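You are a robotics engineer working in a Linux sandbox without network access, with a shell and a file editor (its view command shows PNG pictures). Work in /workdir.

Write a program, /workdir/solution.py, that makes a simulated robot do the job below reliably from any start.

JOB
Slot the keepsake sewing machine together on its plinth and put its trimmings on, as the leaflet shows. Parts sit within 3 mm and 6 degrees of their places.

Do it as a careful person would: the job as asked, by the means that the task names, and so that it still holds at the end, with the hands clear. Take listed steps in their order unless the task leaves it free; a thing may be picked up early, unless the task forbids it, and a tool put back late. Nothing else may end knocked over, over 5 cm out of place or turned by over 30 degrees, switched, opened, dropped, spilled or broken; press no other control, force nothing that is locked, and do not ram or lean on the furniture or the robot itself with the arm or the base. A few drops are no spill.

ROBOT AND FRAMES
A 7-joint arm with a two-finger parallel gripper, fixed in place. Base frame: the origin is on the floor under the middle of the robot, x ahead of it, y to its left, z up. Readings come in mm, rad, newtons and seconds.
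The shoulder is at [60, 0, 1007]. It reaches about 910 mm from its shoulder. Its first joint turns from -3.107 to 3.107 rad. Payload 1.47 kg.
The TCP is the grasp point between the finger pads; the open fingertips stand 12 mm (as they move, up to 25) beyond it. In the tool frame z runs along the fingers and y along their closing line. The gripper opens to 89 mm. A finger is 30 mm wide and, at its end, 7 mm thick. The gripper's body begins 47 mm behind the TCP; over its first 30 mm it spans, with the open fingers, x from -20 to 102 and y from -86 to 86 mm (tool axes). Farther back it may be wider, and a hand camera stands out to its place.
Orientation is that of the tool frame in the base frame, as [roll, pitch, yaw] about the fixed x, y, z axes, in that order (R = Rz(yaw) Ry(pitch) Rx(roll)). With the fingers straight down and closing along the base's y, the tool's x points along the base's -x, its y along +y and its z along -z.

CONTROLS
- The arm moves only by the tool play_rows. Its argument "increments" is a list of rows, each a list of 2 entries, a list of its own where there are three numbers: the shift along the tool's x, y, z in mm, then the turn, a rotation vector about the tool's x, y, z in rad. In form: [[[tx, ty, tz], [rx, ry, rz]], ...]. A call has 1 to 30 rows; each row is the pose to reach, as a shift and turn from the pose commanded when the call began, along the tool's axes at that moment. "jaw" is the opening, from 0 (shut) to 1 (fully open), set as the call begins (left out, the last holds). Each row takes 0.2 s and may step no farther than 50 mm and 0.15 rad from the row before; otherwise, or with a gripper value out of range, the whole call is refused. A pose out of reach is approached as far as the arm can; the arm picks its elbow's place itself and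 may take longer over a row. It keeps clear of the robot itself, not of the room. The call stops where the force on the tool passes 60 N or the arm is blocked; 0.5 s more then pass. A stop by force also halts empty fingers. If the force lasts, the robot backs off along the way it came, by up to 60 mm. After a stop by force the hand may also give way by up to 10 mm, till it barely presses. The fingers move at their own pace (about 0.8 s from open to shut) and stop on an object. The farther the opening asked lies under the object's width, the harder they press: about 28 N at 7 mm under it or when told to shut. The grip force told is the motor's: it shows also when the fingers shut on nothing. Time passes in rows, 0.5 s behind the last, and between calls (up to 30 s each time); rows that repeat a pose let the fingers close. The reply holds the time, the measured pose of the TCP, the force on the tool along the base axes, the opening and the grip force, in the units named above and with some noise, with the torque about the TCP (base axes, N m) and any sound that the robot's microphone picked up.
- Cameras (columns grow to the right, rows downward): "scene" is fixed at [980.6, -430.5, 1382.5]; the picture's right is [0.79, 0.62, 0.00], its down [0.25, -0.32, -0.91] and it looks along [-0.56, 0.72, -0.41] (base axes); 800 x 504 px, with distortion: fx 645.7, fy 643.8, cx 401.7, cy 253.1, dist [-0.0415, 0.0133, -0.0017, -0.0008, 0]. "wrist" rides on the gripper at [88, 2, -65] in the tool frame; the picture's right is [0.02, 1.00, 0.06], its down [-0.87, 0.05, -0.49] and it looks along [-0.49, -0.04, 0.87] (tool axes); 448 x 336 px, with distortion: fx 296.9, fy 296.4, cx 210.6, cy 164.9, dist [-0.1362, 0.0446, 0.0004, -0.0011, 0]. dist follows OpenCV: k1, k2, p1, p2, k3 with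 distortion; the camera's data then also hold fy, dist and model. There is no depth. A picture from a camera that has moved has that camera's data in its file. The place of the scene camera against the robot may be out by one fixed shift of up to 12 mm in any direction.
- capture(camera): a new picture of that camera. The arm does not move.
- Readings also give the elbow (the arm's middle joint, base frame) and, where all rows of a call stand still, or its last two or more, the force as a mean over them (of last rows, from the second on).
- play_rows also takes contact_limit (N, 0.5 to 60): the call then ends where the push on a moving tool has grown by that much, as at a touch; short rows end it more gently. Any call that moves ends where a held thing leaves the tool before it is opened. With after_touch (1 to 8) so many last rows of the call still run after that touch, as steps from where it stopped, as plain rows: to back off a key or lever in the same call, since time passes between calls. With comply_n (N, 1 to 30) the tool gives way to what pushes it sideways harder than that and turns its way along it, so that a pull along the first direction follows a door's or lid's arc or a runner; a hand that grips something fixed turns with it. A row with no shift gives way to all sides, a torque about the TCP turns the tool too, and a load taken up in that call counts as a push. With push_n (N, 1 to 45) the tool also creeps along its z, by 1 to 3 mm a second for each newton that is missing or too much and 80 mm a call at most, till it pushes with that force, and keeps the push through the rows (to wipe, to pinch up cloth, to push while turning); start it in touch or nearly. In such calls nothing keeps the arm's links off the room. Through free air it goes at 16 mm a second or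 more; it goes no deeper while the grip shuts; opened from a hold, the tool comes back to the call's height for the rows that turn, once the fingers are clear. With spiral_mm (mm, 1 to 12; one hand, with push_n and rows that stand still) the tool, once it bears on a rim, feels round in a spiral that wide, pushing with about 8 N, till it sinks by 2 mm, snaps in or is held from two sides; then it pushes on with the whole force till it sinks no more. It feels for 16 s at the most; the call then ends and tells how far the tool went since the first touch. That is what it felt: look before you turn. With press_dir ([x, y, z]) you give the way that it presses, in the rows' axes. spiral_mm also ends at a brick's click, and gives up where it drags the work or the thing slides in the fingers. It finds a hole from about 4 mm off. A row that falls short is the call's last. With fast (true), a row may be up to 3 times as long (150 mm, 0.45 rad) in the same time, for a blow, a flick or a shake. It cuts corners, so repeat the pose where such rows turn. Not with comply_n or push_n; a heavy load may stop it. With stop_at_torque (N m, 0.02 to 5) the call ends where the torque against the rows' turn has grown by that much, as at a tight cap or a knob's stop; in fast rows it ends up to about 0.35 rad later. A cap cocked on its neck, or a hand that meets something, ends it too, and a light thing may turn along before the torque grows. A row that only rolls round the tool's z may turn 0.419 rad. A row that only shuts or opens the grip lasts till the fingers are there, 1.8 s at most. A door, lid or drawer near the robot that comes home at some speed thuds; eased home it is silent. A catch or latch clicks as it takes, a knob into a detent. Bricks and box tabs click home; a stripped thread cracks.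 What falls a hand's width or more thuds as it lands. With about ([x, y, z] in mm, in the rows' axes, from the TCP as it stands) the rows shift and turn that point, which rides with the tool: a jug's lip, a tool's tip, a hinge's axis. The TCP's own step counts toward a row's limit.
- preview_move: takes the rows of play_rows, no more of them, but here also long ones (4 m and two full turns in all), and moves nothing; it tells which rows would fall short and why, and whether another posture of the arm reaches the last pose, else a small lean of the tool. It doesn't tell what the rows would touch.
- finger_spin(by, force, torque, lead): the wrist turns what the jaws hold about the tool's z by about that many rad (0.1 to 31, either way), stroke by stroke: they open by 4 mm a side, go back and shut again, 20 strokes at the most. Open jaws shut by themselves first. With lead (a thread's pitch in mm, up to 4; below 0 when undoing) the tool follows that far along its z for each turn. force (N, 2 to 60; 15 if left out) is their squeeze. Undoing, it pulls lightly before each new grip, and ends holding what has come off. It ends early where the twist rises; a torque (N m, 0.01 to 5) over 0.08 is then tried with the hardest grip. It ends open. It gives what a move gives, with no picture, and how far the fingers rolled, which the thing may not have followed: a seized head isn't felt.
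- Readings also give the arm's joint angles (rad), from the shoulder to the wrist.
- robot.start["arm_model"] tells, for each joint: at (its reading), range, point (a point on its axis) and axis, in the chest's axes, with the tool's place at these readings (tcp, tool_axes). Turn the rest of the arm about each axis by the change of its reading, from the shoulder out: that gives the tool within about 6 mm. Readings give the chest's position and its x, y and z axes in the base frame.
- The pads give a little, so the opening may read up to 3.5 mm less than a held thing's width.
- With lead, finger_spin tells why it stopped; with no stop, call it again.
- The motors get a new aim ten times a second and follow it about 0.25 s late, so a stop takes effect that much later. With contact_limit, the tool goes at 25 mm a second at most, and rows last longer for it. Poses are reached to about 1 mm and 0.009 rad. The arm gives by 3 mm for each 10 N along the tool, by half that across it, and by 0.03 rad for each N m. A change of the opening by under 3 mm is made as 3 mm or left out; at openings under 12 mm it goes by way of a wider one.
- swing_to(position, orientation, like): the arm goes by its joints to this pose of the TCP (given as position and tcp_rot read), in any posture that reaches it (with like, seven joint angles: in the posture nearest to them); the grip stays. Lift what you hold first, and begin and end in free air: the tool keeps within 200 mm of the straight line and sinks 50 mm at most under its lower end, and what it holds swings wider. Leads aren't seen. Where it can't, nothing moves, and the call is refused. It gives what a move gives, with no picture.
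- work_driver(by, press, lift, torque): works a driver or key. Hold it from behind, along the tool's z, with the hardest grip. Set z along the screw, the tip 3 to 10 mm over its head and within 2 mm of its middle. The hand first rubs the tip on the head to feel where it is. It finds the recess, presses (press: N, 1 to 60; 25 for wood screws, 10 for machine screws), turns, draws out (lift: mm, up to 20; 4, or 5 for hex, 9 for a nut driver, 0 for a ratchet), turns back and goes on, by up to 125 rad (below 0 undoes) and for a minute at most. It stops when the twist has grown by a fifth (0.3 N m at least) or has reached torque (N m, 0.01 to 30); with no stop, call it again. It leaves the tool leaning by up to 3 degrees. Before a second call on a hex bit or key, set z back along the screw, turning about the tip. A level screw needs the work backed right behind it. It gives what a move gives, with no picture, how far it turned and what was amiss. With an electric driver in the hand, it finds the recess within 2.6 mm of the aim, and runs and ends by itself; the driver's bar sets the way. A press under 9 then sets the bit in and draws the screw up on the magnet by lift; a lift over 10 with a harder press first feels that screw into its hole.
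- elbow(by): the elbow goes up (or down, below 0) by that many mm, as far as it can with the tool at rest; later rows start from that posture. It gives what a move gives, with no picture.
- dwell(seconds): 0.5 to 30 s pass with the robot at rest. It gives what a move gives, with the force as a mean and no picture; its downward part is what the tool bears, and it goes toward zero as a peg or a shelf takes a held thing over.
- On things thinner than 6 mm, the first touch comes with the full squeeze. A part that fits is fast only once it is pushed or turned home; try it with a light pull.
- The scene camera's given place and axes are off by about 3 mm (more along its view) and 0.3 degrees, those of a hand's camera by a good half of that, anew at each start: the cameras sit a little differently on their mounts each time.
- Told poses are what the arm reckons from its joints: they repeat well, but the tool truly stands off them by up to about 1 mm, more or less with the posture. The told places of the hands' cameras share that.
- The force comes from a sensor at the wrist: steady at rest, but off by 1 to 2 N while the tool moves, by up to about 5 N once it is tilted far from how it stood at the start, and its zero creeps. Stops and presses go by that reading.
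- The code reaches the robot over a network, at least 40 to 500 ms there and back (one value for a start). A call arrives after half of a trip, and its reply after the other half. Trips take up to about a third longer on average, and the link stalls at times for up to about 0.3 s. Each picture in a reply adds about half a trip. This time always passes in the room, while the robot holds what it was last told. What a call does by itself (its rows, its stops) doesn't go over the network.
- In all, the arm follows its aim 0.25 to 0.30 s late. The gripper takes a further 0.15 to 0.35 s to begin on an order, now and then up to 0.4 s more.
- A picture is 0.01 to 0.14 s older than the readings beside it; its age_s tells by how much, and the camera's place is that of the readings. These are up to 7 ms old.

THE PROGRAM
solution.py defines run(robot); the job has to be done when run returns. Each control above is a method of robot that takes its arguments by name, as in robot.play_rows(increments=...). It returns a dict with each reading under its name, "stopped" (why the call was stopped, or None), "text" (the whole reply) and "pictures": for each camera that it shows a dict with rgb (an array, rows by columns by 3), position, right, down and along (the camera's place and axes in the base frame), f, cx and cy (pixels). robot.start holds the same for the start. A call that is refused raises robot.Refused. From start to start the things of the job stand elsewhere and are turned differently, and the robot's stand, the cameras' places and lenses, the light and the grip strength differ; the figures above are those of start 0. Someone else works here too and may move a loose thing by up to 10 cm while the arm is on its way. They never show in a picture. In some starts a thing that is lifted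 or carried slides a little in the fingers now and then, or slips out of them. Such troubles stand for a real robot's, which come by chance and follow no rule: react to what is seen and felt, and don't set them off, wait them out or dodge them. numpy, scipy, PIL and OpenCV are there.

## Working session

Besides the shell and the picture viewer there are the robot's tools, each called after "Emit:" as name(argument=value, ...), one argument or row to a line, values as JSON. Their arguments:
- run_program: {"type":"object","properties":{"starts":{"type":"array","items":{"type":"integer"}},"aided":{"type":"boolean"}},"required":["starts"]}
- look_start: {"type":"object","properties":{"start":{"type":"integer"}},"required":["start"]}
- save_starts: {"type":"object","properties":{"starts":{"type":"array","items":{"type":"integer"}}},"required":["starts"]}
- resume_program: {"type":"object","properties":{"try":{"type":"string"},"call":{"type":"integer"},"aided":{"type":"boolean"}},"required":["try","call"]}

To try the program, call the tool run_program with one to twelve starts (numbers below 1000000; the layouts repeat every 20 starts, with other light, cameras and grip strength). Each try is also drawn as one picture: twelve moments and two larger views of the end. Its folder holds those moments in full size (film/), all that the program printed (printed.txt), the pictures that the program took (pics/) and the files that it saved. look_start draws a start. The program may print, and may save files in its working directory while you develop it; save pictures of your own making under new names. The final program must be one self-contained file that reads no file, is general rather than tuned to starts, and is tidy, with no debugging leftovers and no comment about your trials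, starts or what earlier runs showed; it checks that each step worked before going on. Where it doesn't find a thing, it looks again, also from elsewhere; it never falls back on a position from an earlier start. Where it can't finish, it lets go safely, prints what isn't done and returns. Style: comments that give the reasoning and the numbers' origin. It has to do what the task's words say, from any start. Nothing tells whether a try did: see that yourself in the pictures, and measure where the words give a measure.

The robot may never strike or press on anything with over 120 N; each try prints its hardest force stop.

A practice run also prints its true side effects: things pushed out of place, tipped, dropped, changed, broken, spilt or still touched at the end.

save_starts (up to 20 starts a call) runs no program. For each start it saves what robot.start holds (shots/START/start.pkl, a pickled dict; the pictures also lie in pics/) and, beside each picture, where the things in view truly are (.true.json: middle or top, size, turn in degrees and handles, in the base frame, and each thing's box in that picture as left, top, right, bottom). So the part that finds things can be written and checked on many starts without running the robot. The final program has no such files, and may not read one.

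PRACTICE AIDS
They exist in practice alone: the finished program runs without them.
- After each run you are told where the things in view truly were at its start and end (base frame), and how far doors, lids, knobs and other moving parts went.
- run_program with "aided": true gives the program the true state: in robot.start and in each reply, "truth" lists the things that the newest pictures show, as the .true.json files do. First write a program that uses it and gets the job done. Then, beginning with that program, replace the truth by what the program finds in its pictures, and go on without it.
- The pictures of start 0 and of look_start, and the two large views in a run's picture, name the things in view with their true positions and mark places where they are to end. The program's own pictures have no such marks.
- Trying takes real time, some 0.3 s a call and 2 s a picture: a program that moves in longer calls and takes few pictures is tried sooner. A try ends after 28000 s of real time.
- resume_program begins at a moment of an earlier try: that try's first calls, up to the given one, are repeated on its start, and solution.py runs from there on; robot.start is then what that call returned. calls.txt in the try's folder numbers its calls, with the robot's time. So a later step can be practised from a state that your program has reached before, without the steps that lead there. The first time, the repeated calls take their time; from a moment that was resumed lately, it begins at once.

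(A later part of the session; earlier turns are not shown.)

```bash
cd /workdir && cat src/50_job.py
```

```text
# ------------------------------------------------------------- choosing a grip

# Where on the pads a pinch may lie: across them, back from their tip, and what that costs in mm of
# clearance.  A flat part on the table is only reached by the tip or, leaning, by a corner.
CONTACTS = [(0, 7, 0), (0, 4, 0.6), (9, 6, 0.6), (-9, 6, 0.6), (11, 4, 2.5), (-11, 4, 2.5), (0, 1.4, 4), (13, 1.7, 5), (-13, 1.7, 5)]
MOST_LEAN = 1.2               # beyond this the hand's body meets the table
STROKE = 35.0                 # of a nudge: enough to make room for a finger
HEADINGS = np.arange(-8, 8) * np.pi / 8
PINCH = (0, 0, 16)            # about where the pads hold a part, in the tool frame
BACK_OFF = upright(z=-40)     # the straight run along the fingers before a grip and after letting go

Grip = namedtuple("Grip", "cost pose width opening")      # pose: the closed hand's, in the part's frame
Target = namedtuple("Target", "base poses entry")         # poses of the part, in the frame of the base


def lean_of(hand):
    return np.pi - tilt_of(hand)


def grips_of(part, *ends):
    """The ways to hold a part without leaning too far at either end of its way (each a list of poses), cheapest first."""
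    grips, ups = [], [np.array(places)[:, 2, :3] for places in ends]
    for rank, (x, z, way, width) in enumerate(part.kind.pinches):
        width *= part.scale
        for flip, angle in itertools.product((0,) if part.round else (0, np.pi), np.arange(-19, 21) * np.pi / 20):
            hand = pose(part.scale * np.array([x, 0, z])) @ way @ hand_pose((0, 0, 0), flip, angle)
            lean = max(np.arccos((-up @ hand[:3, 2]).max().clip(-1, 1)) for up in ups)
            for (across, back, cost), (play, tight) in itertools.product(CONTACTS, ((10, 0), (6, 0.5))):
                opening = max(13, round(width + play))       # under 12 mm the jaws go by way of a wider opening
                if lean < MOST_LEAN and opening < WIDEST:
                    grips.append(Grip(0.7 * rank + cost + tight + 2 * lean, hand @ upright(-across, 0, back - fingertip(width)), width, opening))
    return sorted(grips, key=lambda grip: grip.cost)


class Planner:
    """Rates hand poses among the things as they stand now, in mm of clearance less penalties."""

    def __init__(self, bench, part):
        self.bench, self.arm, self.part, self.others = bench, bench.arm, part, bench.obstacles(part)

    def room(self, hand, gap):
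        """Clearance up to 4 mm; away from the fingertips, where the model is rougher, more is asked for."""
        skin = self.arm.skin(gap)
        points, doubt = apply(hand, skin), np.clip((fingertip(gap) - skin[:, 2]) / 30, 1, 2.5)
        room = min(4, ((points[:, 2] - self.bench.level) / doubt).min(), self.bench.wall_room(points) / 2.5)
        for thing in self.others:
            if room > 0 and (near := thing.surrounds(points, 10)).any():
                room = min(room, (thing.distance(points[near]) / doubt[near]).min())
        return room

    def rate(self, place, grip, entry, to_beat):
        """How good the grip is with the part at that place; -inf if it is impossible or no better than `to_beat`."""
        hand, closed = place @ grip.pose, round(grip.width)
        if lean_of(hand) > MOST_LEAN or self.arm.slack(hand) < 0:
            return -np.inf
        score = 4
        for step, gap in [(hand, closed)] + [(hand @ upright(z=-back), grip.opening) for back in (0, 20, 40)] + [
                (raised(hand, entry + 8), closed), (raised(hand, 60), closed), (raised(hand @ BACK_OFF, 40), grip.opening)]:
            score = min(score, self.room(step, gap))
            if score <= max(0, to_beat):
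                return -np.inf
        skin, eye = self.part.at(place).skin(6), (hand @ BACK_OFF @ self.arm.mount)[:3, 3]
        hidden = np.any([thing.hides(skin, eye, -0.3) for thing in self.others], axis=0).mean()
        return score - 2 * max(0, hidden - 0.3) - max(self.arm.strain(hand), self.arm.strain(raised(hand @ BACK_OFF, 30)))

    def best_place(self, places, grip, entry, to_beat, heading):
        """The best of the places for this grip, with a liking for a hand that leans least and stays near `heading`."""
        best, hands = (-np.inf, None), [place @ grip.pose for place in places]
        leans = np.array([lean_of(hand) for hand in hands])
        costs = 2 * (leans - leans.min()) + [0.15 * abs(wrap(yaw_of(hand) - heading)) for hand in hands]
        for i in np.argsort(costs):
            score = self.rate(places[i], grip, entry, max(to_beat, best[0]) + costs[i]) - costs[i]
            if score > best[0]:
                best = (score, places[i])
        return best

    def stopover(self):
        """A place on the table, and the headings for a part lying there at which the hand can lean far over its top."""
        reaching = hand_pose((0, -25, 35), np.pi / 2, -1.1)
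        options = []
        for spot in self.bench.clearings(self.part):
            ease = {yaw: self.room(hand, 70) - self.arm.strain(hand) for yaw in HEADINGS for hand in [upright(*spot, yaw) @ reaching]}
            options.append((spot, [yaw for yaw in HEADINGS if ease[yaw] > 3.5]))
        spot, yaws = max(options, key=lambda option: min(len(option[1]), 4))
        return Body("table", REST, pose(spot)), yaws or HEADINGS

    def stroke(self, way):
        """Where the shut fingers can come down beside the part to push it that way, or None."""
        part, skin = self.part, self.arm.skin(0)
        leans = [(0, 0, 0), (0, -0.4, 0), (0, 0.3, 0), (0.4, 0, 0), (-0.4, 0, 0)]
        for aside, lean, yaw in itertools.product((0, 6, -6, 12, -12), leans, HEADINGS):
            hand = upright(yaw=yaw) @ pose(turn=lean) @ FINGERS_DOWN @ upright(z=-fingertip(0))
            hand = pose(part.middle + aside * np.cross(UP, way)) @ hand
            hand = raised(hand, max(part.middle[2] - 3, part.lowest + 1.2) - apply(hand, skin)[:, 2].min())
            if self.room(hand, 0) < 1 or self.arm.strain(hand) > 1:
                continue
            reach = max((back for back in range(0, 110, 3) if part.distance(apply(hand, skin) - back * way).min() < 1), default=-1)
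            start = pose(-(reach + 5) * way) @ hand
            if reach >= 0 and min(self.room(pose(shift) @ start, 0) for shift in (0 * UP, 25 * UP, 50 * UP, STROKE / 2 * way, STROKE * way)) >= 1:
                return start
        return None

    def nudge(self):
        """How to push a hemmed-in part into the open, and not off the table: (the hand's pose at the start, the way), or None."""
        part, skin = self.part, self.part.skin()
        fences = [other for other in self.others if other.skin(6)[:, 2].max() > part.lowest + 2]

        def freedom(way):
            gaps = [min(fence.distance(skin + step * way).min() for fence in fences) for step in np.linspace(5, STROKE - 5, 5)]
            return min(gaps[-1], 20) + 3 * min(0, *gaps) + 60 * (self.bench.table_share(part.middle + [2 * STROKE * way])[0] - 1)

        for way in sorted((upright(yaw=heading)[:3, 0] for heading in HEADINGS), key=freedom, reverse=True):
            if freedom(way) > -10 and (start := self.stroke(way)) is not None:
                return start, way
        return None

    def transfer(self, target):
        """The grip that suits best both where the part lies and at the target: (grip, the part's pose for it), or None."""
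        part, alone = self.part, self.part.at(np.eye(4))
        if part.round and 0.1 < tilt_of(part.pose) < 3:          # count its spin from where its x axis is level
            part.pose = part.pose @ upright(yaw=np.arctan2(-part.pose[2, 0], part.pose[2, 1]))
        sources = [part.pose @ twin for twin in part.kind.twins]
        goals = [target.base.pose @ place for place in target.poses]
        best, plan = -np.inf, None
        for grip in grips_of(part, sources, goals):
            if 3.7 - grip.cost < best:
                break
            if alone.distance(apply(grip.pose, self.arm.skin(grip.opening))).min() < 1.5:
                continue
            here, source = self.best_place(sources, grip, 12, best + grip.cost, yaw_of(self.arm.pose))
            if source is not None:
                there, _ = self.best_place(goals, grip, target.entry, best + grip.cost, yaw_of(source @ grip.pose))
                if min(here, there) - grip.cost > best:
                    best, plan = min(here, there) - grip.cost, (grip, source)
        return plan


# --------------------------------------------------------------------- the job

# The lead-ins catch a part from about a millimetre off, so tries this far apart leave no gap.
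PECKS = [(0, 0)] + [radius * np.array([np.cos(angle), np.sin(angle)]) for radius, count in ((1.1, 8), (2.3, 12))
                    for angle in 5 * np.arange(count) * 2 * np.pi / count]


class Job:
    def __init__(self, robot):
        self.bench = Bench(robot)
        self.arm = self.bench.arm
        self.held = self.taken = None          # pose of the part in the tool frame: now, and as it was picked up

    def targets(self, part):
        """The part's seat, then stopovers from which it can be taken anew, the handiest first."""
        bench, plinth = self.bench, self.bench.plinth
        targets = [Target(plinth, [inv(plinth.pose) @ plinth.frame(*part.seat) @ twin for twin in part.kind.twins], part.entry)]
        if slots := bench.free_slots(part):
            targets.append(Target(bench.stand, [inv(bench.stand.pose) @ place for place in slots], 12))
        # Set down on its edge, a plate drops flat; another part drops onto its foot from a small tilt.
        tilts = (np.pi / 2, 1.0, 0.3) if part.kind.slots else (0, 0.5, np.pi / 2, np.pi) if part.round else (0, 0.5, 0.8, 1.1, DECK_OVER)
        spot, handy = Planner(bench, part).stopover()
        for tilt in tilts:
            yaws = handy if part.kind.slots or tilt > 1.2 else HEADINGS
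            tilted = [part.at(upright(yaw=yaw) @ pose(turn=(tilt, 0, 0)) @ way) for yaw in yaws for way in TWO_WAYS]
            if norm((part.middle - spot.middle)[:2]) < 30:       # lying here as it does was of no use
                tilted = [twin for twin in tilted if norm((twin.pose - part.pose)[:3, 2]) > 0.6] or tilted
            targets.append(Target(spot, [pose(-np.r_[twin.middle[:2], twin.lowest]) @ twin.pose for twin in tilted], 0))
        return targets

    def pick(self, part, grip):
        arm, bench = self.arm, self.bench
        ready = part.pose @ grip.pose @ BACK_OFF
        # A plate is edge on from above, so there is a picture from beside it, too; more if the part will be hidden.
        if bench.hidden(part, ready) > 0.6:
            views = bench.look_round(part, 2)
        else:
            views = [bench.look_from(ready @ upright(0, 50 * np.sign(ready[:3, 1] @ (arm.shoulder - ready[:3, 3])), -30))]
        arm.set_gap(grip.opening)
        bench.travel(ready)
        arm.go([ready], 15)
        views.append(bench.look())
        seen = views[-1].sees(part.skin(6), bench.things(part)).mean() > 0.5
        if not bench.track(part, views) or seen and support([part], views[-1:], bench.things(part)) < FOUND / 2:
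            raise Setback(f"the {part.name} is not where it was")
        hand = part.pose @ grip.pose
        # Heights are known to about 2 mm.  So the fingers come in 4 mm over the ground, and feel for it if they are to graze it.
        clearance = apply(hand, arm.skin(round(grip.width)))[:, 2].min() - part.lowest
        above = raised(hand, np.clip(4 - clearance, 0, 3))
        arm.go([above @ upright(z=-28)], 8)
        if arm.feel(above, hand[:3, 2], 5) > 2.5 / np.cos(lean_of(hand)):
            raise Setback(f"the fingers met something beside the {part.name}")
        if clearance < 4:
            arm.feel(raised(hand, -5 if clearance < 1.2 else 0), UP, 3)
        # A frail part cracks when it is squashed by 5 mm; with the jaws set 4.5 mm under its width it is held with about 10 N.
        arm.set_gap(max(0, grip.width - 4.5) if part.kind.frail else 0)
        # The pads give, so the opening may read up to 3.5 mm short.
        if not (arm.holds and grip.width - 4 < arm.gap < grip.width + 2.5):
            raise Setback(f"the fingers missed the {part.name}")
        # Closing squares the part to the pads and centres it between them.
        held = inv(arm.pose) @ part.pose
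        self.held = about(PINCH, np.cross((held @ grip.pose)[:3, 1], (0, 1, 0))) @ held
        self.held[1, 3] -= apply(self.held @ grip.pose, PINCH)[1]
        self.taken = self.held
        hand, part.pose = arm.pose, arm.pose @ self.held
        if part.kind.slots and tilt_of(part.pose) < 0.2:       # aslant in its slot, a plate would take the stand along
            hand = about(part.point((0, 0, -5)), np.cross(part.pose[:3, 2], UP)) @ hand
        arm.go([hand, raised(hand, 16)], 5)

    def nudge(self, part):
        """Push a part that no grip reaches a little way with the shut fingers."""
        arm, plan = self.arm, Planner(self.bench, part).nudge()
        if not plan:
            raise Setback(f"the fingers cannot get at the {part.name}")
        start, way = plan
        arm.set_gap(0)
        self.bench.travel(raised(start, 50))
        arm.feel(start, UP, 3)
        arm.feel(pose(STROKE * way) @ arm.pose, way, 4)
        arm.go([pose(-3 * way) @ arm.pose, pose(50 * UP - 3 * way) @ arm.pose], 8)
        arm.set_gap(WIDEST / 2)
        self.bench.hunt(part, [part.middle + STROKE * way], [])

    def check_hold(self, part, views):
        """See whether the part has slid down between the pads or, if it is a plate, swung round them."""
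        hand, others = self.arm.pose, self.bench.things(part)
        part.pose = hand @ self.held
        if not self.arm.holds:
            raise Setback(f"the {part.name} has slipped out")
        level = unit(np.cross(hand[:3, 1], UP))
        axes = np.array([level, hand[:3, 1], np.cross(level, hand[:3, 1])]).T
        _, share = best_fit([part.at(part.pose)], views, others, (0.15, 0.1, 0.15, 0, 0.001, 0), axes=axes, reach=4)
        stretches = np.split(np.array([(x, 0, z) for z in np.arange(-24, 3, 1.5) for x in (-1, 0, 1)]) @ axes.T, 6)
        # A plate is edge on to the hand's camera, so its slide gains little support.  More is asked of a swing,
        # and the more the smaller the part, since its few edges can fit by chance.
        slide = [0], (0.15, 0.1, 2, 0, 0.001, 0), 0.02
        swing = np.arange(-10, 11) / 20, (0.5, 0.1, 2, 0, 0.02, 0), 2.5 / part.radius
        for angles, leeway, gain in [slide] if part.round else [slide, swing]:
            turned = [part.at(hand @ about(PINCH, (0, angle, 0)) @ inv(hand) @ part.pose) for angle in angles]
            guesses = sorted((best_shift(twin, views, shifts, 2) for twin in turned for shifts in stretches), key=lambda guess: -guess[0])
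            moved, better = best_fit([part.at(part.pose)] + [guess for _, guess in guesses[:4]], views, others, leeway, axes=axes)
            risen = (apply(moved.pose @ inv(self.taken), PINCH) - apply(hand, PINCH))[2]       # no push is hard enough for much of that
            if better > max(FOUND, share + gain) and norm((moved.pose - part.pose)[:3, 3]) > 1.8 and risen < 3.5:
                share, self.held = better - gain, inv(hand) @ moved.pose
        part.pose = hand @ self.held

    def take_aim(self, part, base):
        """Look at the part in the hand, and at the machine or stand under it."""
        bench = self.bench
        views = [bench.look(), bench.look("scene")]
        self.check_hold(part, views)
        if base is bench.plinth:
            if not bench.track_machine(views[:1]):
                bench.find_machine(views)
            if not part.seat[2]:       # the parts on the plinth have play, and being nearer they would outweigh it
                plinth = base.at(base.pose)
                refine([plinth], views[:1], bench.things(base), (2, 2, 0.05, 0, 0, 0.02), reach=8)
                bench.move_machine(plinth.pose)
        elif base is bench.stand:
            bench.track_stand(views[:1])

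    def bring(self, part, grip, target):
        """Carry the part to just over the target; returns the pose that it is to have there in the base's frame, or None."""
        arm, base = self.arm, target.base
        for _ in range(3):
            part.pose = arm.pose @ self.held
            goals = [base.pose @ place for place in target.poses]
            _, goal = Planner(self.bench, part).best_place(goals, grip, target.entry, -np.inf, yaw_of(arm.pose))
            if goal is None:
                break
            place = inv(base.pose) @ goal
            self.bench.travel(raised(goal, target.entry + 25) @ inv(self.held), part)
            self.take_aim(part, base)
            if norm((base.pose @ place - goal)[:3, 3]) < 6:
                return place
        return None

    def press(self, home):
        """Push for as long as the part sinks; returns how far above `home` the hand ends."""
        height, force = np.inf, float(np.clip(self.arm.state["gripper_force"] / 2, 4, 10))       # so that the pads do not slide
        while True:
            self.arm.feel(raised(home, -4), UP, force)       # at home, that leaves about 5 N
            before, height = height, self.arm.pose[2, 3] - home[2, 3]
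            if height < 1.2 or height > before - 0.4:
                return height

    def insert(self, part, target, place):
        """Lower the part by feel; where it bears too early, try again a little aside.  True once it is down."""
        arm, heights = self.arm, []

        def home(aside):
            hand = target.base.pose @ place @ inv(self.held)
            return pose(apply(upright(yaw=yaw_of(hand)), (*aside, 0))) @ hand

        # Aim is taken from low down, unless the machine comes between the camera and the part there.
        hidden = {lift: self.bench.hidden(part.at(hand @ self.held), hand, part)
                  for lift in (7, 30, 55, 80) for hand in [raised(home((0, 0)), target.entry + lift)]}
        lift = min(lift for lift in hidden if hidden[lift] < hidden[80] + 0.3)
        for aside in PECKS:
            # The last move before the picture goes down, as the next will: that takes up the joints' play.
            arm.go([raised(home(aside), target.entry + lift + more) for more in (5, 0)], 5)
            self.take_aim(part, target.base)
            arm.go([raised(home(aside), target.entry + 4)], 3)
            height = self.press(home(aside))
            # The heights may be out by some millimetres.  Where the deepest tries end alike, more and more of an unseen slide is believed.
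            doubt = 4 + 0.5 * len(heights) * (abs(height - min(heights, default=np.inf)) < 1)
            if height < min(doubt, target.entry - 3.5) or not target.entry:
                # What may still stand proud gets a firm push; on the deck's thin pins the pads first slide down to its plate.
                if target.base is self.bench.plinth and (height > 1.2 or part.solids is DECK):
                    arm.feel(raised(home(aside), height - 12), UP, 14)
                return True
            heights.append(height)
            arm.go([raised(arm.pose, max(5, target.entry + 5 - height))], 4)
        return False

    def let_go(self, opening):
        self.held = None
        self.arm.set_gap(opening)
        with suppress(OutOfReach):
            self.arm.go([self.arm.pose @ BACK_OFF], 8)

    def withdraw(self):
        """After a setback: set down what is still in the hand, and get the hand clear."""
        arm = self.arm
        with suppress(Setback):
            if self.held is not None and arm.holds and "left the tool" not in arm.state["text"]:
                arm.feel(raised(arm.pose, self.bench.level - arm.pose[2, 3]), UP, 4)
        with suppress(Setback):
            self.let_go(max(14, arm.gap + 6))
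            arm.go([arm.within_reach(raised(arm.pose, max(0, self.bench.level + 180 - arm.pose[2, 3])), 0)], 25)

    def sits(self, part, views):
        """Whether the pictures show the part in its place, well within the 3 mm and 6 degrees that are allowed."""
        bench = self.bench
        bench.track_machine(views)
        seated = part.at(bench.plinth.frame(*part.seat))
        rock = 0.03       # a plate's play in its slot
        guesses = [part.at(raised(seated.pose, height) @ pose(turn=(angle, 0, 0))) for height in (0, 4, 8) for angle in (0, -rock, rock)]
        play = 0.05 if part.solids is DECK else 1       # sideways; without any, the deck's height is the easier to see
        found, share = best_fit(guesses, views, bench.things(part), (play, play, 1.5, rock, rock, 0.003))
        there = share > FOUND and norm(found.middle - seated.middle) < 1.2 + play and tilt_of(found.pose) < 0.07
        if there:
            part.pose = seated.pose
        return there

    def move_part(self, part):
        """One go at a part: to its seat if a grip allows, else to a stopover.  True if it then sits."""
        bench, planner, targets = self.bench, Planner(self.bench, part), self.targets(part)
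        while not (plan := planner.transfer(targets[0])):
            targets.pop(0)
            if not targets:
                self.nudge(part)
                return False
        grip, part.pose = plan
        self.pick(part, grip)
        for target in targets:
            with suppress(OutOfReach):
                place = self.bring(part, grip, target)
                if place is not None and self.insert(part, target, place):
                    break
        else:
            raise Setback(f"there is no place to put the {part.name} down")
        part.pose = target.base.pose @ place
        self.let_go(grip.opening)
        if target.base is not bench.plinth:
            bench.hunt(part, [part.middle], [])
            return False
        if self.sits(part, [bench.look(), bench.look("scene")]) or self.sits(part, bench.look_round(part, 2)):
            return True
        raise Setback(f"the {part.name} does not sit right")

    def fit(self, part):
        """Bring a part to its place, looking for it anew after each setback."""
        bench, surprised = self.bench, part.pose is None
        last_seen, hunts = bench.plinth.point(part.seat[:3]), 0
        for _ in range(12):
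            try:
                if surprised:
                    part.pose, hunts = None, hunts + 1
                    overviews = bench.take_stock(min(hunts, 3))
                    close = bench.hunt(part, [last_seen] if part.pose is None else [part.middle, last_seen], overviews)
                    surprised, hunts = False, 0
                    if norm((part.pose - bench.plinth.frame(*part.seat))[:2, 3]) < 3 and self.sits(part, close):
                        break
                if self.move_part(part):
                    break
            except Setback as setback:
                print(f"Looking again: {setback}.")
                surprised = True
                if part.pose is not None:
                    last_seen = part.middle if self.held is None else part.at(self.arm.pose @ self.held).middle
                self.withdraw()
        else:
            raise Setback(f"the {part.name} could not be put in its place")
        bench.machine.append(part)

    def inspect(self):
        """A last look all round.  A part that has been knocked off since is fitted again, unless others rest on it."""
        bench = self.bench
        views = bench.look_round(bench.plinth, 4, 280)
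        if not bench.track_machine(views):
            bench.find_machine(views)
        for part in bench.parts:
            if not self.sits(part, views) and not self.sits(part, bench.look_round(part, 3)):
                bench.machine.remove(part)
                if any(other.seat[2] > part.seat[2] and part.distance(other.skin()).min() < 1 for other in bench.parts):
                    raise Setback(f"the {part.name} no longer sits right, and other parts rest on it")
                part.pose = None
                self.fit(part)


def run(robot):
    job = Job(robot)
    bench = job.bench
    try:
        bench.survey()
        for part in bench.parts:
            job.fit(part)
        job.inspect()
    except Setback as setback:
        missing = [part.name for part in bench.parts if part not in bench.machine]
        print(f"Stopped: {setback}.  Not done: {', '.join(missing)}.")
    with suppress(Setback):
        bench.travel(job.arm.home)
```

```bash
cd /workdir && cat src/30_arm.py
```

```text
# ------------------------------------------------------------ the arm and hand

WIDEST = 89.0
POST = (-105, 165)        # the post on the robot's own platform; the arm touches it with its middle line 105 mm away

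# The hand as traced in the cameras' pictures: its body in the tool frame, a finger from the middle of its pad's tip.
PALM = [Slab(outline((-20, -47), (-38, -150), (-38, -300), (38, -300), (38, -150), (30, -47)), 100, ON_EDGE),
        Slab(rectangle(-57, -30, -120, -80), 32, ON_EDGE)]
FINGER = [Slab(outline((-15, -38), (15, -38), (15, 0, 3), (-15, 0, 3)), 7, upright(y=3.7) @ ON_EDGE, "black"),
          Slab(rectangle(-10, 10, -38, -9), 6, upright(y=10) @ ON_EDGE)]


class Setback(Exception):
    """A step did not work out; the text says how."""


class OutOfReach(Setback):
    """The arm did not get where it was sent."""


def fingertip(gap):
    """How far the tips stand beyond the TCP: they swing on 55 mm links, from 12 (open) to 25."""
    return 12 + np.sqrt(55 ** 2 - (gap / 2 - 9) ** 2) - 42


@lru_cache(maxsize=None)
def fingers(gap):
    half, tip = gap / 2, fingertip(gap)
    knuckle = np.array([52 + 0.78 * half, -41 - 0.55 * half])
    links = outline((half + 1, tip - 38), (min(half + 1, 15), -47), (45, -85), knuckle - (0, 9), knuckle, (half + 17, tip - 38))
    one = [solid.moved(upright(0, half, tip)) for solid in FINGER] + [Slab(links, 30, ACROSS)]
    return one + [solid.moved(HALF_TURN) for solid in one]


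class Arm:
    """The robot's moves, its reach and the shape of its hand."""

    def __init__(self, robot):
        self.robot, self.state, self.asked_gap = robot, robot.start, WIDEST
        model, chest = robot.start["arm_model"], np.array(robot.start["chest position"])
        self.points, self.axes, self.zeros = chest + model["point"], np.array(model["axis"]), model["at"]
        self.ranges = np.array(model["range"])
        self.tool = pose(chest + model["tcp"], Rotation.from_matrix(np.array(model["tool_axes"]).T).as_rotvec())
        self.shoulder, elbow, wrist = self.points[[1, 3, 5]]
        self.span, self.wrist = norm(elbow - self.shoulder) + norm(wrist - elbow), apply(inv(self.tool), wrist)
        self.home = self.pose
        self.mount = inv(self.pose) @ camera_pose(robot.start["pictures"]["wrist"])
        camera = apply(self.mount, (0, 0, -15))[::2]
        self.bracket = [Slab(rectangle(-15, 15, -15, 15), 30, self.mount @ upright(z=-15)),
                        Slab(outline((35, -116), (35, -128), camera - (0, 6), camera + (0, 6)), 14, ON_EDGE)]

    @property
    def pose(self):
        return pose(self.state["position"], Rotation.from_euler("xyz", self.state["tcp_rot"]).as_rotvec())

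    @property
    def gap(self):
        return self.state["finger_gap"]

    @property
    def holds(self):
        return self.gap > self.asked_gap + 1.2

    @lru_cache(maxsize=None)
    def hand(self, gap):
        """The hand in the tool frame, at an opening in whole mm."""
        return Body("hand", PALM + self.bracket + fingers(gap), np.eye(4))

    @lru_cache(maxsize=None)
    def skin(self, gap):
        return np.vstack([apply(solid.place, solid.skin(7 if solid in PALM else 4)) for solid in self.hand(gap).solids])

    def slack(self, target):
        """How much farther the arm could stretch at this pose."""
        shoulder = apply(inv(target), self.shoulder)
        return self.span - np.hypot(norm(shoulder[:2]) - norm(self.wrist[:2]), shoulder[2] - self.wrist[2])

    def within_reach(self, target, rise):
        """The pose, drawn towards the robot till it can be reached, also `rise` higher."""
        inward = pose(-apply(upright(yaw=self.bearing(target[:3, 3])), (2, 0, 0)))
        for _ in range(150):
            if min(self.slack(target), self.slack(raised(target, rise))) > 8:
                break
            target = inward @ target
        return target

    def chain(self, angles):
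        """Each joint's line (point, axis) at these angles, and the tool's pose."""
        moved, lines = np.eye(4), []
        for point, axis, change in zip(self.points, self.axes, angles - self.zeros):
            lines.append((apply(moved, point), moved[:3, :3] @ axis))
            moved = moved @ about(point, axis * change)
        return np.array(lines), moved @ self.tool

    def post_room(self, angles):
        """How far the upper arm and the forearm keep from the post."""
        joints = self.chain(angles)[0][[1, 3, 5], 0, :2]
        return norm(np.linspace(joints[:2], joints[1:], 12) - POST, axis=2).min() - 105

    def nearer(self, angles, target, elbow_free):
        """One damped Newton step of the joints towards a pose; also tells the error before it, 300 mm to the rad."""
        lines, reached = self.chain(angles)
        error = np.r_[target[:3, 3] - reached[:3, 3], 300 * turn_of(target @ inv(reached))]
        jacobian = np.array([np.r_[np.cross(axis, reached[:3, 3] - point), 300 * axis] for point, axis in lines]).T
        jacobian[:, 2] *= elbow_free
        step = np.linalg.solve(jacobian.T @ jacobian + 100 * np.eye(7), jacobian.T @ error)
        return angles + step * 0.4 / max(0.4, np.abs(step).max()), norm(error)

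    def joints_for(self, target):
        """Joint angles that reach the pose with the elbow on top, or None."""
        bearing = self.bearing(target[:3, 3])
        angles = np.array([bearing, 0.3, 0, 1.8, 0, 1.0, wrap(bearing - yaw_of(target))])
        for _ in range(30 if self.slack(target) > 4 else 0):
            angles, error = self.nearer(angles, target, False)
            if error < 1:
                return np.r_[angles[:6], wrap(angles[6])]
        return None

    def follow(self, angles, course):
        """The joints' angles along a course; the robot too moves them as little as it can."""
        return np.array(list(itertools.accumulate(course, lambda now, place: self.nearer(now, place, True)[0], initial=angles)))

    def overrun(self, course):
        """How far a joint would come into the last 0.05 rad of its range, or the arm into the last 18 mm before the post (as 0.6)."""
        now = np.array(self.state["joint angles"])
        low, high = np.minimum(self.ranges[:, 0] + 0.05, now - 0.02), np.maximum(self.ranges[:, 1] - 0.05, now + 0.02)
        angles = self.follow(now, course)
        intrusion = min(18, self.post_room(now) - 2) - min(map(self.post_room, angles[::-3]))
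        return max(np.abs(angles - angles.clip(low, high)).max(), intrusion / 30)

    def strain(self, target):
        """0 for an easy pose; grows near the last joint's stops, the robot's column or post, a stretched arm, and a twisted or straight wrist."""
        angles = self.joints_for(target)
        if angles is None:
            return np.inf
        nearest = self.radius(apply(target, [self.mount[:3, 3], self.wrist * UP])).min()
        excess = [abs(angles[6]) - 2.8, 280 - nearest, 28 - self.post_room(angles), 15 - self.slack(target),
                  abs(angles[4]) - 1.6, min(0.5, 0.3 - angles[5])]
        return float(np.maximum(excess, 0) @ (4, 0.04, 0.3, 0.3, 3, 2))

    def bearing(self, point):
        return np.arctan2(point[1] - self.shoulder[1], point[0] - self.shoulder[0])

    def radius(self, points):
        return norm((points - self.shoulder)[..., :2], axis=-1)

    @staticmethod
    def course(start, target, step, turn=None, turn_step=0.12):
        """Evenly spaced poses that end at the target."""
        if turn is None:
            turn = wrap(yaw_of(target) - yaw_of(start))
        rest = turn_of(inv(upright(yaw=turn) @ start) @ target)
        shift = target[:3, 3] - start[:3, 3]
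        count = int(max(norm(shift) / step, (abs(turn) + norm(rest)) / turn_step)) + 1
        poses = []
        for share in np.arange(1, count + 1) / count:
            poses.append(upright(yaw=turn * share) @ start @ pose(turn=rest * share))
            poses[-1][:3, 3] = start[:3, 3] + shift * share
        return poses

    def play(self, poses, **options):
        """Go through the poses; returns why the robot stopped, or None.

        Rows are reckoned from the measured pose, so each move takes out the lag that the last one left.
        """
        for first in range(0, len(poses), 24):       # 24 rows turn by less than half a turn
            steps = [inv(self.pose) @ place for place in poses[first:first + 24]]
            try:
                self.state = self.robot.play_rows(increments=[[step[:3, 3].tolist(), turn_of(step).tolist()] for step in steps], **options)
            except self.robot.Refused as refusal:       # the last call fell short of where this one begins
                raise OutOfReach("the arm fell short") from refusal
            if self.state["stopped"]:
                return self.state["stopped"]
        return None

    def go(self, stations, step):
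        """Move through free air by way of the stations, `step` mm a row."""
        fine = [place for start, end in zip([self.pose, *stations], stations) for place in self.course(start, end, step / 8, None, 0.02)]
        rows = [self.pose]
        for place, following in zip(fine, fine[1:]):
            ahead = inv(rows[-1]) @ following
            if norm(ahead[:3, 3]) > step or norm(turn_of(ahead)) > 0.125:
                rows.append(place)
        if stopped := self.play(rows[1:] + fine[-1:]):
            raise (OutOfReach if "robot's body" in stopped else Setback)(stopped)
        if norm(self.pose[:3, 3] - stations[-1][:3, 3]) > 6:       # it takes 7 N to hold the arm back so far
            raise Setback("the hand was held up") if norm(self.state["ft_force"]) > 5.5 else OutOfReach("the arm fell short")

    def feel(self, target, way, force):
        """Come slowly at the target along a line till the push has grown by `force`; returns how far short the hand ends."""
        start = pose(way * (way @ (self.pose - target)[:3, 3])) @ target
        stopped = self.play(self.course(start, target, 2.5), contact_limit=force)
        if stopped and "force" not in stopped:
            raise Setback(stopped)
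        short = (self.pose - target)[:3, 3]
        if not stopped:
            # Without a stop the arm is left sprung, by nearly a millimetre a newton; later rows would carry that on.
            if norm(short) > 6 + norm(self.state["ft_force"]):
                raise OutOfReach("the arm fell short")
            if abs(way @ short) > 1.2:
                self.play([pose(way * (way @ short)) @ self.pose])
        return norm(short)

    def settle(self):
        """The arm creeps on by a millimetre after a move, which a picture's age would turn into an error."""
        self.state = self.robot.dwell(seconds=0.5)

    @property
    def flipped(self):
        """Coming through its straight line, the wrist may have turned over; so it reaches little."""
        *_, twist, bend, _ = self.state["joint angles"]
        return abs(twist) > 1.8 and bend < 0

    def swing(self, target, then):
        """Go by the joints, into the posture from which the pose `then` is reached with the elbow on top."""
        if (angles := self.joints_for(then)) is not None:
            like = self.follow(angles, self.course(then, target, 10))[-1]
            with suppress(self.robot.Refused):
                self.state = self.robot.swing_to(position=target[:3, 3].tolist(), like=like.tolist(),
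                                                 orientation=Rotation.from_matrix(target[:3, :3]).as_euler("xyz").tolist())

    def lift_elbow(self, in_free_air):
        """The arm lets its elbow wander sideways as the hand turns, till the first or the last joint runs out."""
        _, upper_arm, swing, *_, roll = self.state["joint angles"]
        if abs(swing) > (0.15 if abs(roll) > 2.85 else 0.6) and upper_arm > 0.15:
            self.state = self.robot.elbow(by=200)
        # With the upper arm upright the elbow can go no higher.
        if abs(self.state["joint angles"][2]) > 1 and in_free_air and not self.flipped:
            self.swing(self.pose, self.pose)

    def set_gap(self, gap):
        self.asked_gap = gap
        self.play([self.pose], jaw=float(np.clip(gap / WIDEST, 0, 1)))
```

```bash
cd /workdir && cat src/40_bench.py | head -250
```

```text
# ---------------------------------------------- the table and what stands on it

TABLE_HEIGHT = 740.0      # an ordinary table; only the first search begins there
HEADROOM = 14.0           # kept over everything on the way
LITTER = 20.0             # height of small things that may stand unnoticed on the table
LEFTMOST = 1.75           # bearing beyond which the arm meets the robot's own post
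TABLE_PLACES = [(-280, 20), (-250, -160), (200, -170), (260, 40)]      # with the plinth, they cover this kit's end of the table
DECK_OVER = np.pi - 0.66  # upside down, the deck rests on one edge and its pins: atan(18 / 23) short of half a turn


def lying(part):
    """The tilts in which a part comes to rest on a flat top."""
    if part.round:
        return [pose(turn=(0, angle, 0)) for angle in (0, np.pi / 2, np.pi)]
    angle = np.pi / 2 if part.kind.slots else DECK_OVER
    return [pose(turn=(way * angle, 0, 0)) for way in (0, 1, -1)]


def leaning(part):
    """Tilts in steps of about 0.35 rad, for a part that leans on something."""
    return [pose(turn=(0, tilt, 0)) @ upright(yaw=spin) for tilt in np.linspace(0, np.pi, 11)
            for spin in np.linspace(0, 2 * np.pi / len(part.kind.twins), 1 + int(18 * np.sin(tilt) / len(part.kind.twins)), endpoint=False)]


def right_way_round(part, views, others):
    """Choose among the poses that share most of a match's outline: end for end or, if it is the wheel, spun anyhow."""
    solid, place = part.placed()[0]
    hub, step = (part.point(HUB), 0.15) if part.solids is WHEEL else (apply(place, solid.skin(3)).mean(axis=0), np.pi)
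    fits = [best_fit([part.at(about(hub, angle * part.pose[:3, 1]) @ part.pose)], views, others, FREE) for angle in np.arange(0, 2 * np.pi, step)]
    if part.solids is DECK:       # a pose that hides its pins loses no support, so they are asked alone
        return max(fits, key=lambda fit: np.sum(evidence([Body("pins", DECK[1:], fit[0].pose, part.scale)], views, [fit[0], *others]) - CHANCE))
    return max(fits, key=lambda fit: fit[1])


class Bench:
    """Knows where things are, keeps that up to date, and moves the hand about over them."""

    def __init__(self, robot):
        self.robot, self.arm = robot, Arm(robot)
        self.cameras = {name: Camera(picture, name == "wrist") for name, picture in robot.start["pictures"].items()}
        self.level = TABLE_HEIGHT
        self.plinth = Body("plinth", PLINTH, scale=0.96, colour="wood")
        self.stand, self.rest = Body("parts stand", STAND, colour="teal"), Body("rest", REST, scale=0.93, colour="grey")
        self.leaflets, self.bare = [], None   # this kit's leaflet and its neighbour; the map of the bare table
        self.parts = [Part(*step) for step in STEPS]
        self.machine = [self.plinth]          # and the parts that sit in their places

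    def things(self, *but):
        return [thing for thing in [self.plinth, self.stand, self.rest, *self.leaflets, *self.parts]
                if thing.pose is not None and thing not in but]

    def obstacles(self, *but):
        """A plate that has not been found may stand in any of its slots."""
        missing = [part for part in self.parts if part.pose is None]
        return self.things(*but) + [part.at(place) for part in missing for place in self.free_slots(part)]

    def view(self, name, picture):
        return View(self.cameras[name], picture, self.arm.hand(round(self.arm.gap)).at(self.arm.pose))

    def look(self, name="wrist"):
        if name == "wrist":
            self.arm.settle()
        return self.view(name, self.robot.capture(camera=name)["pictures"][name])

    # ......................................................... getting about

    def terrain(self, *but):
        """A function that tells how far points must rise to keep their headroom, also sideways."""
        heights = np.full((800, 800), self.level + LITTER, np.float32)

        def cells(points):
            return tuple((points[:, :2] / CELL + 400.5).astype(int).clip(0, 799).T)

        for thing in self.obstacles(*but):
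            skin = thing.skin()
            np.maximum.at(heights, cells(skin), skin[:, 2])
        heights = cv2.dilate(heights, cv2.getStructuringElement(cv2.MORPH_ELLIPSE, (9, 9))) + HEADROOM
        return lambda points: (heights[cells(points)] - points[:, 2]).max()

    def wall_room(self, points):
        """How far the points keep in front of the leaflet's back, some 8 mm behind which the wall begins."""
        return min((leaflet.scale * leaflet.high[1] - apply(inv(leaflet.pose), points)[:, 1].max()
                    for leaflet in self.leaflets[:1]), default=np.inf)

    def allowed(self, hand, points):
        """The nearest pose that is within reach and keeps the points (tool frame) off the wall."""
        lack = HEADROOM - self.wall_room(apply(hand, points))
        return self.arm.within_reach(pose(-lack * self.leaflets[0].pose[:3, 1]) @ hand if lack > 0 else hand, 40)

    def way(self, target, turn, points, rise, low):
        """Poses that lead over the terrain to the target, with that turn about the vertical."""
        start = self.arm.pose
        course = [start] + [self.allowed(place, points) for place in self.arm.course(start, target, 10, turn, 0.06)]
        needed = np.array([place[2, 3] + rise(apply(place, points)) for place in course])
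        lowest = min(start[2, 3], target[2, 3]) if low else [place[2, 3] for place in course]
        needed = np.maximum(ndimage.maximum_filter1d(needed, 3), lowest)
        needed[[0, -1]] = np.maximum(needed[[0, -1]], (start[2, 3], target[2, 3]))
        needed = np.minimum(np.maximum.accumulate(needed), np.maximum.accumulate(needed[::-1])[::-1])
        return [raised(place, height - place[2, 3]) for place, height in zip(course, needed)]

    def aloft(self, hand):
        """The hand turned as it is, with its middle above the leaflet's height and half way from the robot to the wall."""
        middle = apply(hand, (0, 0, -130))
        return pose(apply(upright(*self.arm.shoulder[:2], self.level, min(self.arm.bearing(middle), LEFTMOST)), (380, 0, 420)) - middle) @ hand

    def travel(self, target, load=None):
        """Take the hand, and the part in it, to the target or as low over it as is free all round.

        A part is never carried higher than need be.  The hand turns the long way round where the joints call for it.
        """
        arm, rise = self.arm, self.terrain(load)
        points = arm.skin(round(arm.gap))
        if load:
            points = np.vstack([points, apply(inv(arm.pose), load.skin())])

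        def cross(end, most_overrun=np.inf):
            turn = wrap(yaw_of(end) - yaw_of(arm.pose))
            way = self.way(end, turn, points, rise, bool(load))
            if arm.overrun(way):
                way = min([way] + [self.way(end, turn + extra, points, rise, bool(load)) for extra in (-2 * np.pi, 2 * np.pi)], key=arm.overrun)
            there = False
            with suppress(OutOfReach):
                if arm.overrun(way) < most_overrun:
                    arm.go(way, 20 if load else 35)
                    there = True
            arm.lift_elbow(not load and rise(apply(arm.pose, points)) < -70)
            return there

        if (cross(target, 0.4) or cross(target, 0.1)) and (load or not arm.flipped):
            return
        # Only another posture helps.  The change may swing the hand by 200 mm, so it is made high up.
        cross(self.aloft(arm.pose))
        if rise(apply(arm.pose, points)) < -70:
            arm.swing(self.aloft(target), self.allowed(target, points))
        if not cross(target):
            raise OutOfReach("the arm fell short")

    def viewpoint(self, point, heading, distance, lean=0.0):
        """The hand's pose that sets its camera on the point, from `heading` off the arm's bearing."""
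        hand = hand_pose((0, 0, 0), self.arm.bearing(point) + heading, lean)
        hand[:3, 3] = point - apply(hand @ self.arm.mount, (0, -0.1 * distance, distance))      # above the fingers in the picture
        return hand

    def hidden(self, thing, hand, *but):
        """The share of a thing that others hide from the camera, with the hand at that pose."""
        skin, eye = thing.skin(max(6, round(thing.radius / 8))), (hand @ self.arm.mount)[:3, 3]
        screens = [self.arm.hand(round(self.arm.gap)).at(hand), *self.things(thing, *but)]
        return np.any([screen.hides(skin, eye, -0.3) for screen in screens], axis=0).mean()

    def look_from(self, place):
        with suppress(OutOfReach):       # a picture from nearby will do
            self.travel(place)
        return self.look()

    def look_round(self, thing, count, distance=200):
        """Pictures of a thing from the free sides on which least of it is hidden."""
        arm, rise, options = self.arm, self.terrain(), []
        points = arm.skin(round(arm.gap))
        for heading, lean in itertools.product(np.linspace(-2.5, 2.5, 11), (0.45, 0.1, -0.25, -0.6)):
            hand = self.viewpoint(thing.middle, heading, distance, lean)
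            aim = unit((hand @ arm.mount)[:3, 3] - thing.middle)
            hand = self.allowed(pose(aim * max(0, rise(apply(hand, points)))) @ hand, points)
            hand = raised(hand, max(0, rise(apply(hand, points))))
            if (angles := arm.joints_for(hand)) is not None:
                eye = (hand @ arm.mount)[:3, 3]
                side = unit(eye - thing.middle)
                # A thing leaves the picture 0.4 rad off the aim; flat views show the table poorly.
                cost = 3 * self.hidden(thing, hand) + norm(eye - thing.middle) / 150 + 10 * max(0, norm(side - aim) - 0.2) + 2 * max(0, 0.75 - side[2])
                options.append((cost + arm.strain(hand), hand, side, angles[6]))
        views = []
        for _ in range(count):
            _, hand, side, _ = min(options, key=lambda option: option[0] + 0.12 * abs(option[3] - arm.state["joint angles"][6]))
            views.append(self.look_from(hand))
            options = [(cost + 4 * max(0, 0.7 - norm(other - side)), place, other, roll) for cost, place, other, roll in options]
        return views

    def overviews(self, places, count=1):
        """So many pictures from high up of each place on the table, given as (x, y) from the middle of the leaflet's foot."""
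        patches = [Body("patch", STAND, self.leaflets[0].frame(x, y, BOARD / 2), 0.6) for x, y in places]
        return [view for patch in patches for view in self.look_round(patch, count, 360)]

    # ......................................................... the first look

    def survey(self):
        """Find everything, and measure the kit's scale, the table's height and the cameras' errors."""
        plinth, wrist, scene = self.plinth, self.cameras["wrist"], self.cameras["scene"]
        views = self.find_plinth()
        # Seen from all sides, the plinth shows up the camera's error.  At 260 mm the fingers clear the stand's plates.
        close = [self.viewpoint(plinth.middle, heading, 260, lean) for heading, lean in ((2.2, 0), (0.8, -0.4), (-0.8, -0.4), (-2.2, 0))]
        views += [self.look_from(raised(hand, max(0, self.level + 150 - hand[2, 3]))) for hand in close]
        views += self.overviews(TABLE_PLACES[1:])
        for reach in (10, 4):
            refine([plinth], views, [], UNSURE, 0.03, {wrist: (2, 2, 3, 0.004, 0.004, 0.004)}, reach)
        plinth.pose = upright(*plinth.pose[:3, 3], yaw_of(plinth.pose))
        self.level = plinth.lowest
        self.find_leaflets(views)
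        self.map_table(views)
        for thing in [self.stand, *self.parts]:
            thing.scale = plinth.scale
        self.find_stand(views)
        self.find_standing([*self.parts, self.rest], views)
        # The sides are alike.  The nearer one goes first, since the hand may have to lean over its slot for the other.
        sides = [part for part in self.things() if part.solids is SIDE]
        for side, place in zip(sides, sorted((side.pose for side in sides), key=lambda place: self.arm.radius(place[:3, 3]))):
            side.pose = place

        overview = self.look("scene")
        shifts = np.array(list(itertools.product(np.arange(-20, 21, 2), np.arange(-20, 21, 2), [0]))) @ overview.pose[:3, :3].T
        scene.fix = pose((plinth.middle - best_shift(plinth, [overview], shifts, 4)[1].middle) @ overview.pose[:3, :3])
        refine(self.things(*self.leaflets, self.rest), [overview], [], FIXED, 0, {scene: (5, 5, 10, 0.006, 0.006, 0.006)})

    def find_plinth(self):
        """Sweep the camera over each place where the first pictures show wood, till plinth and leaflet are seen."""
        arm, plinth, top = self.arm, self.plinth, [TABLE_HEIGHT + BOARD]
        first = [self.view(*picture) for picture in self.robot.start["pictures"].items()]
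        for spot, heading in itertools.product(blobs(plinth, first, [], arm.shoulder, 800, top, 3), (2.0, -2.0)):
            bearings = np.minimum(arm.bearing(spot) + np.array([0.65, 0.25, -0.15, -0.55]), LEFTMOST)
            arc_points = [apply(upright(*arm.shoulder[:2], TABLE_HEIGHT, bearing), (530, 0, 0)) for bearing in bearings]      # at mid reach
            views = [self.look_from(self.viewpoint(point, heading, 400)) for point in arc_points]
            found, share = search(plinth, views, [], blobs(plinth, views, [], spot, 400, top, 2), ONE_WAY, UNSURE)
            if share > 1.5 * FOUND:
                plinth.pose, self.level = found.pose, found.lowest
                self.find_leaflets(views)
                if self.leaflets:
                    return views
        raise Setback("the plinth and its leaflet are nowhere to be seen")

    def find_leaflets(self, views):
        """The leaflet marks out the table and the wall, and serves as a white card."""
        if leaflet := find_leaflet(views, self.level, self.plinth.middle, self.arm.bearing(self.plinth.middle)):
            # Another kit's leaflet stands roughly in line on its left, from where the table between them ends.
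            gap = leaflet.point([[(x, 60, 0) for x in np.arange(-250, -420, -CELL)]])
            bare = ndimage.median_filter(overhead(views, "table", gap)[0].max(axis=0)[0], 3) > 0.5
            end = -250 - CELL * np.cumprod(bare).sum()
            self.leaflets = [leaflet, Body("leaflet", LEAFLET, leaflet.frame(end - 215, -15, 0), 1.1)]
            paper = paper_tint(leaflet, views)
            for camera in self.cameras.values():
                camera.paper = paper

    def find_stand(self, views):
        """The teal sides give the grey stand away, and tell its back."""
        stand, others = self.stand, self.things()
        most = FOUND
        for teal in blobs(stand, views, others, self.plinth.middle, 500, [self.level + 60], 2):
            found, share = search(stand, views, others, around(teal), ONE_WAY, FLAT, self.level)
            if share > most:
                stand.pose, most = self.rested(found) @ TWO_WAYS[int(apply(inv(found.pose), teal)[1] < 0)], share

    def map_table(self, views):
        points = grid((*self.plinth.middle[:2], self.level), 480)
```

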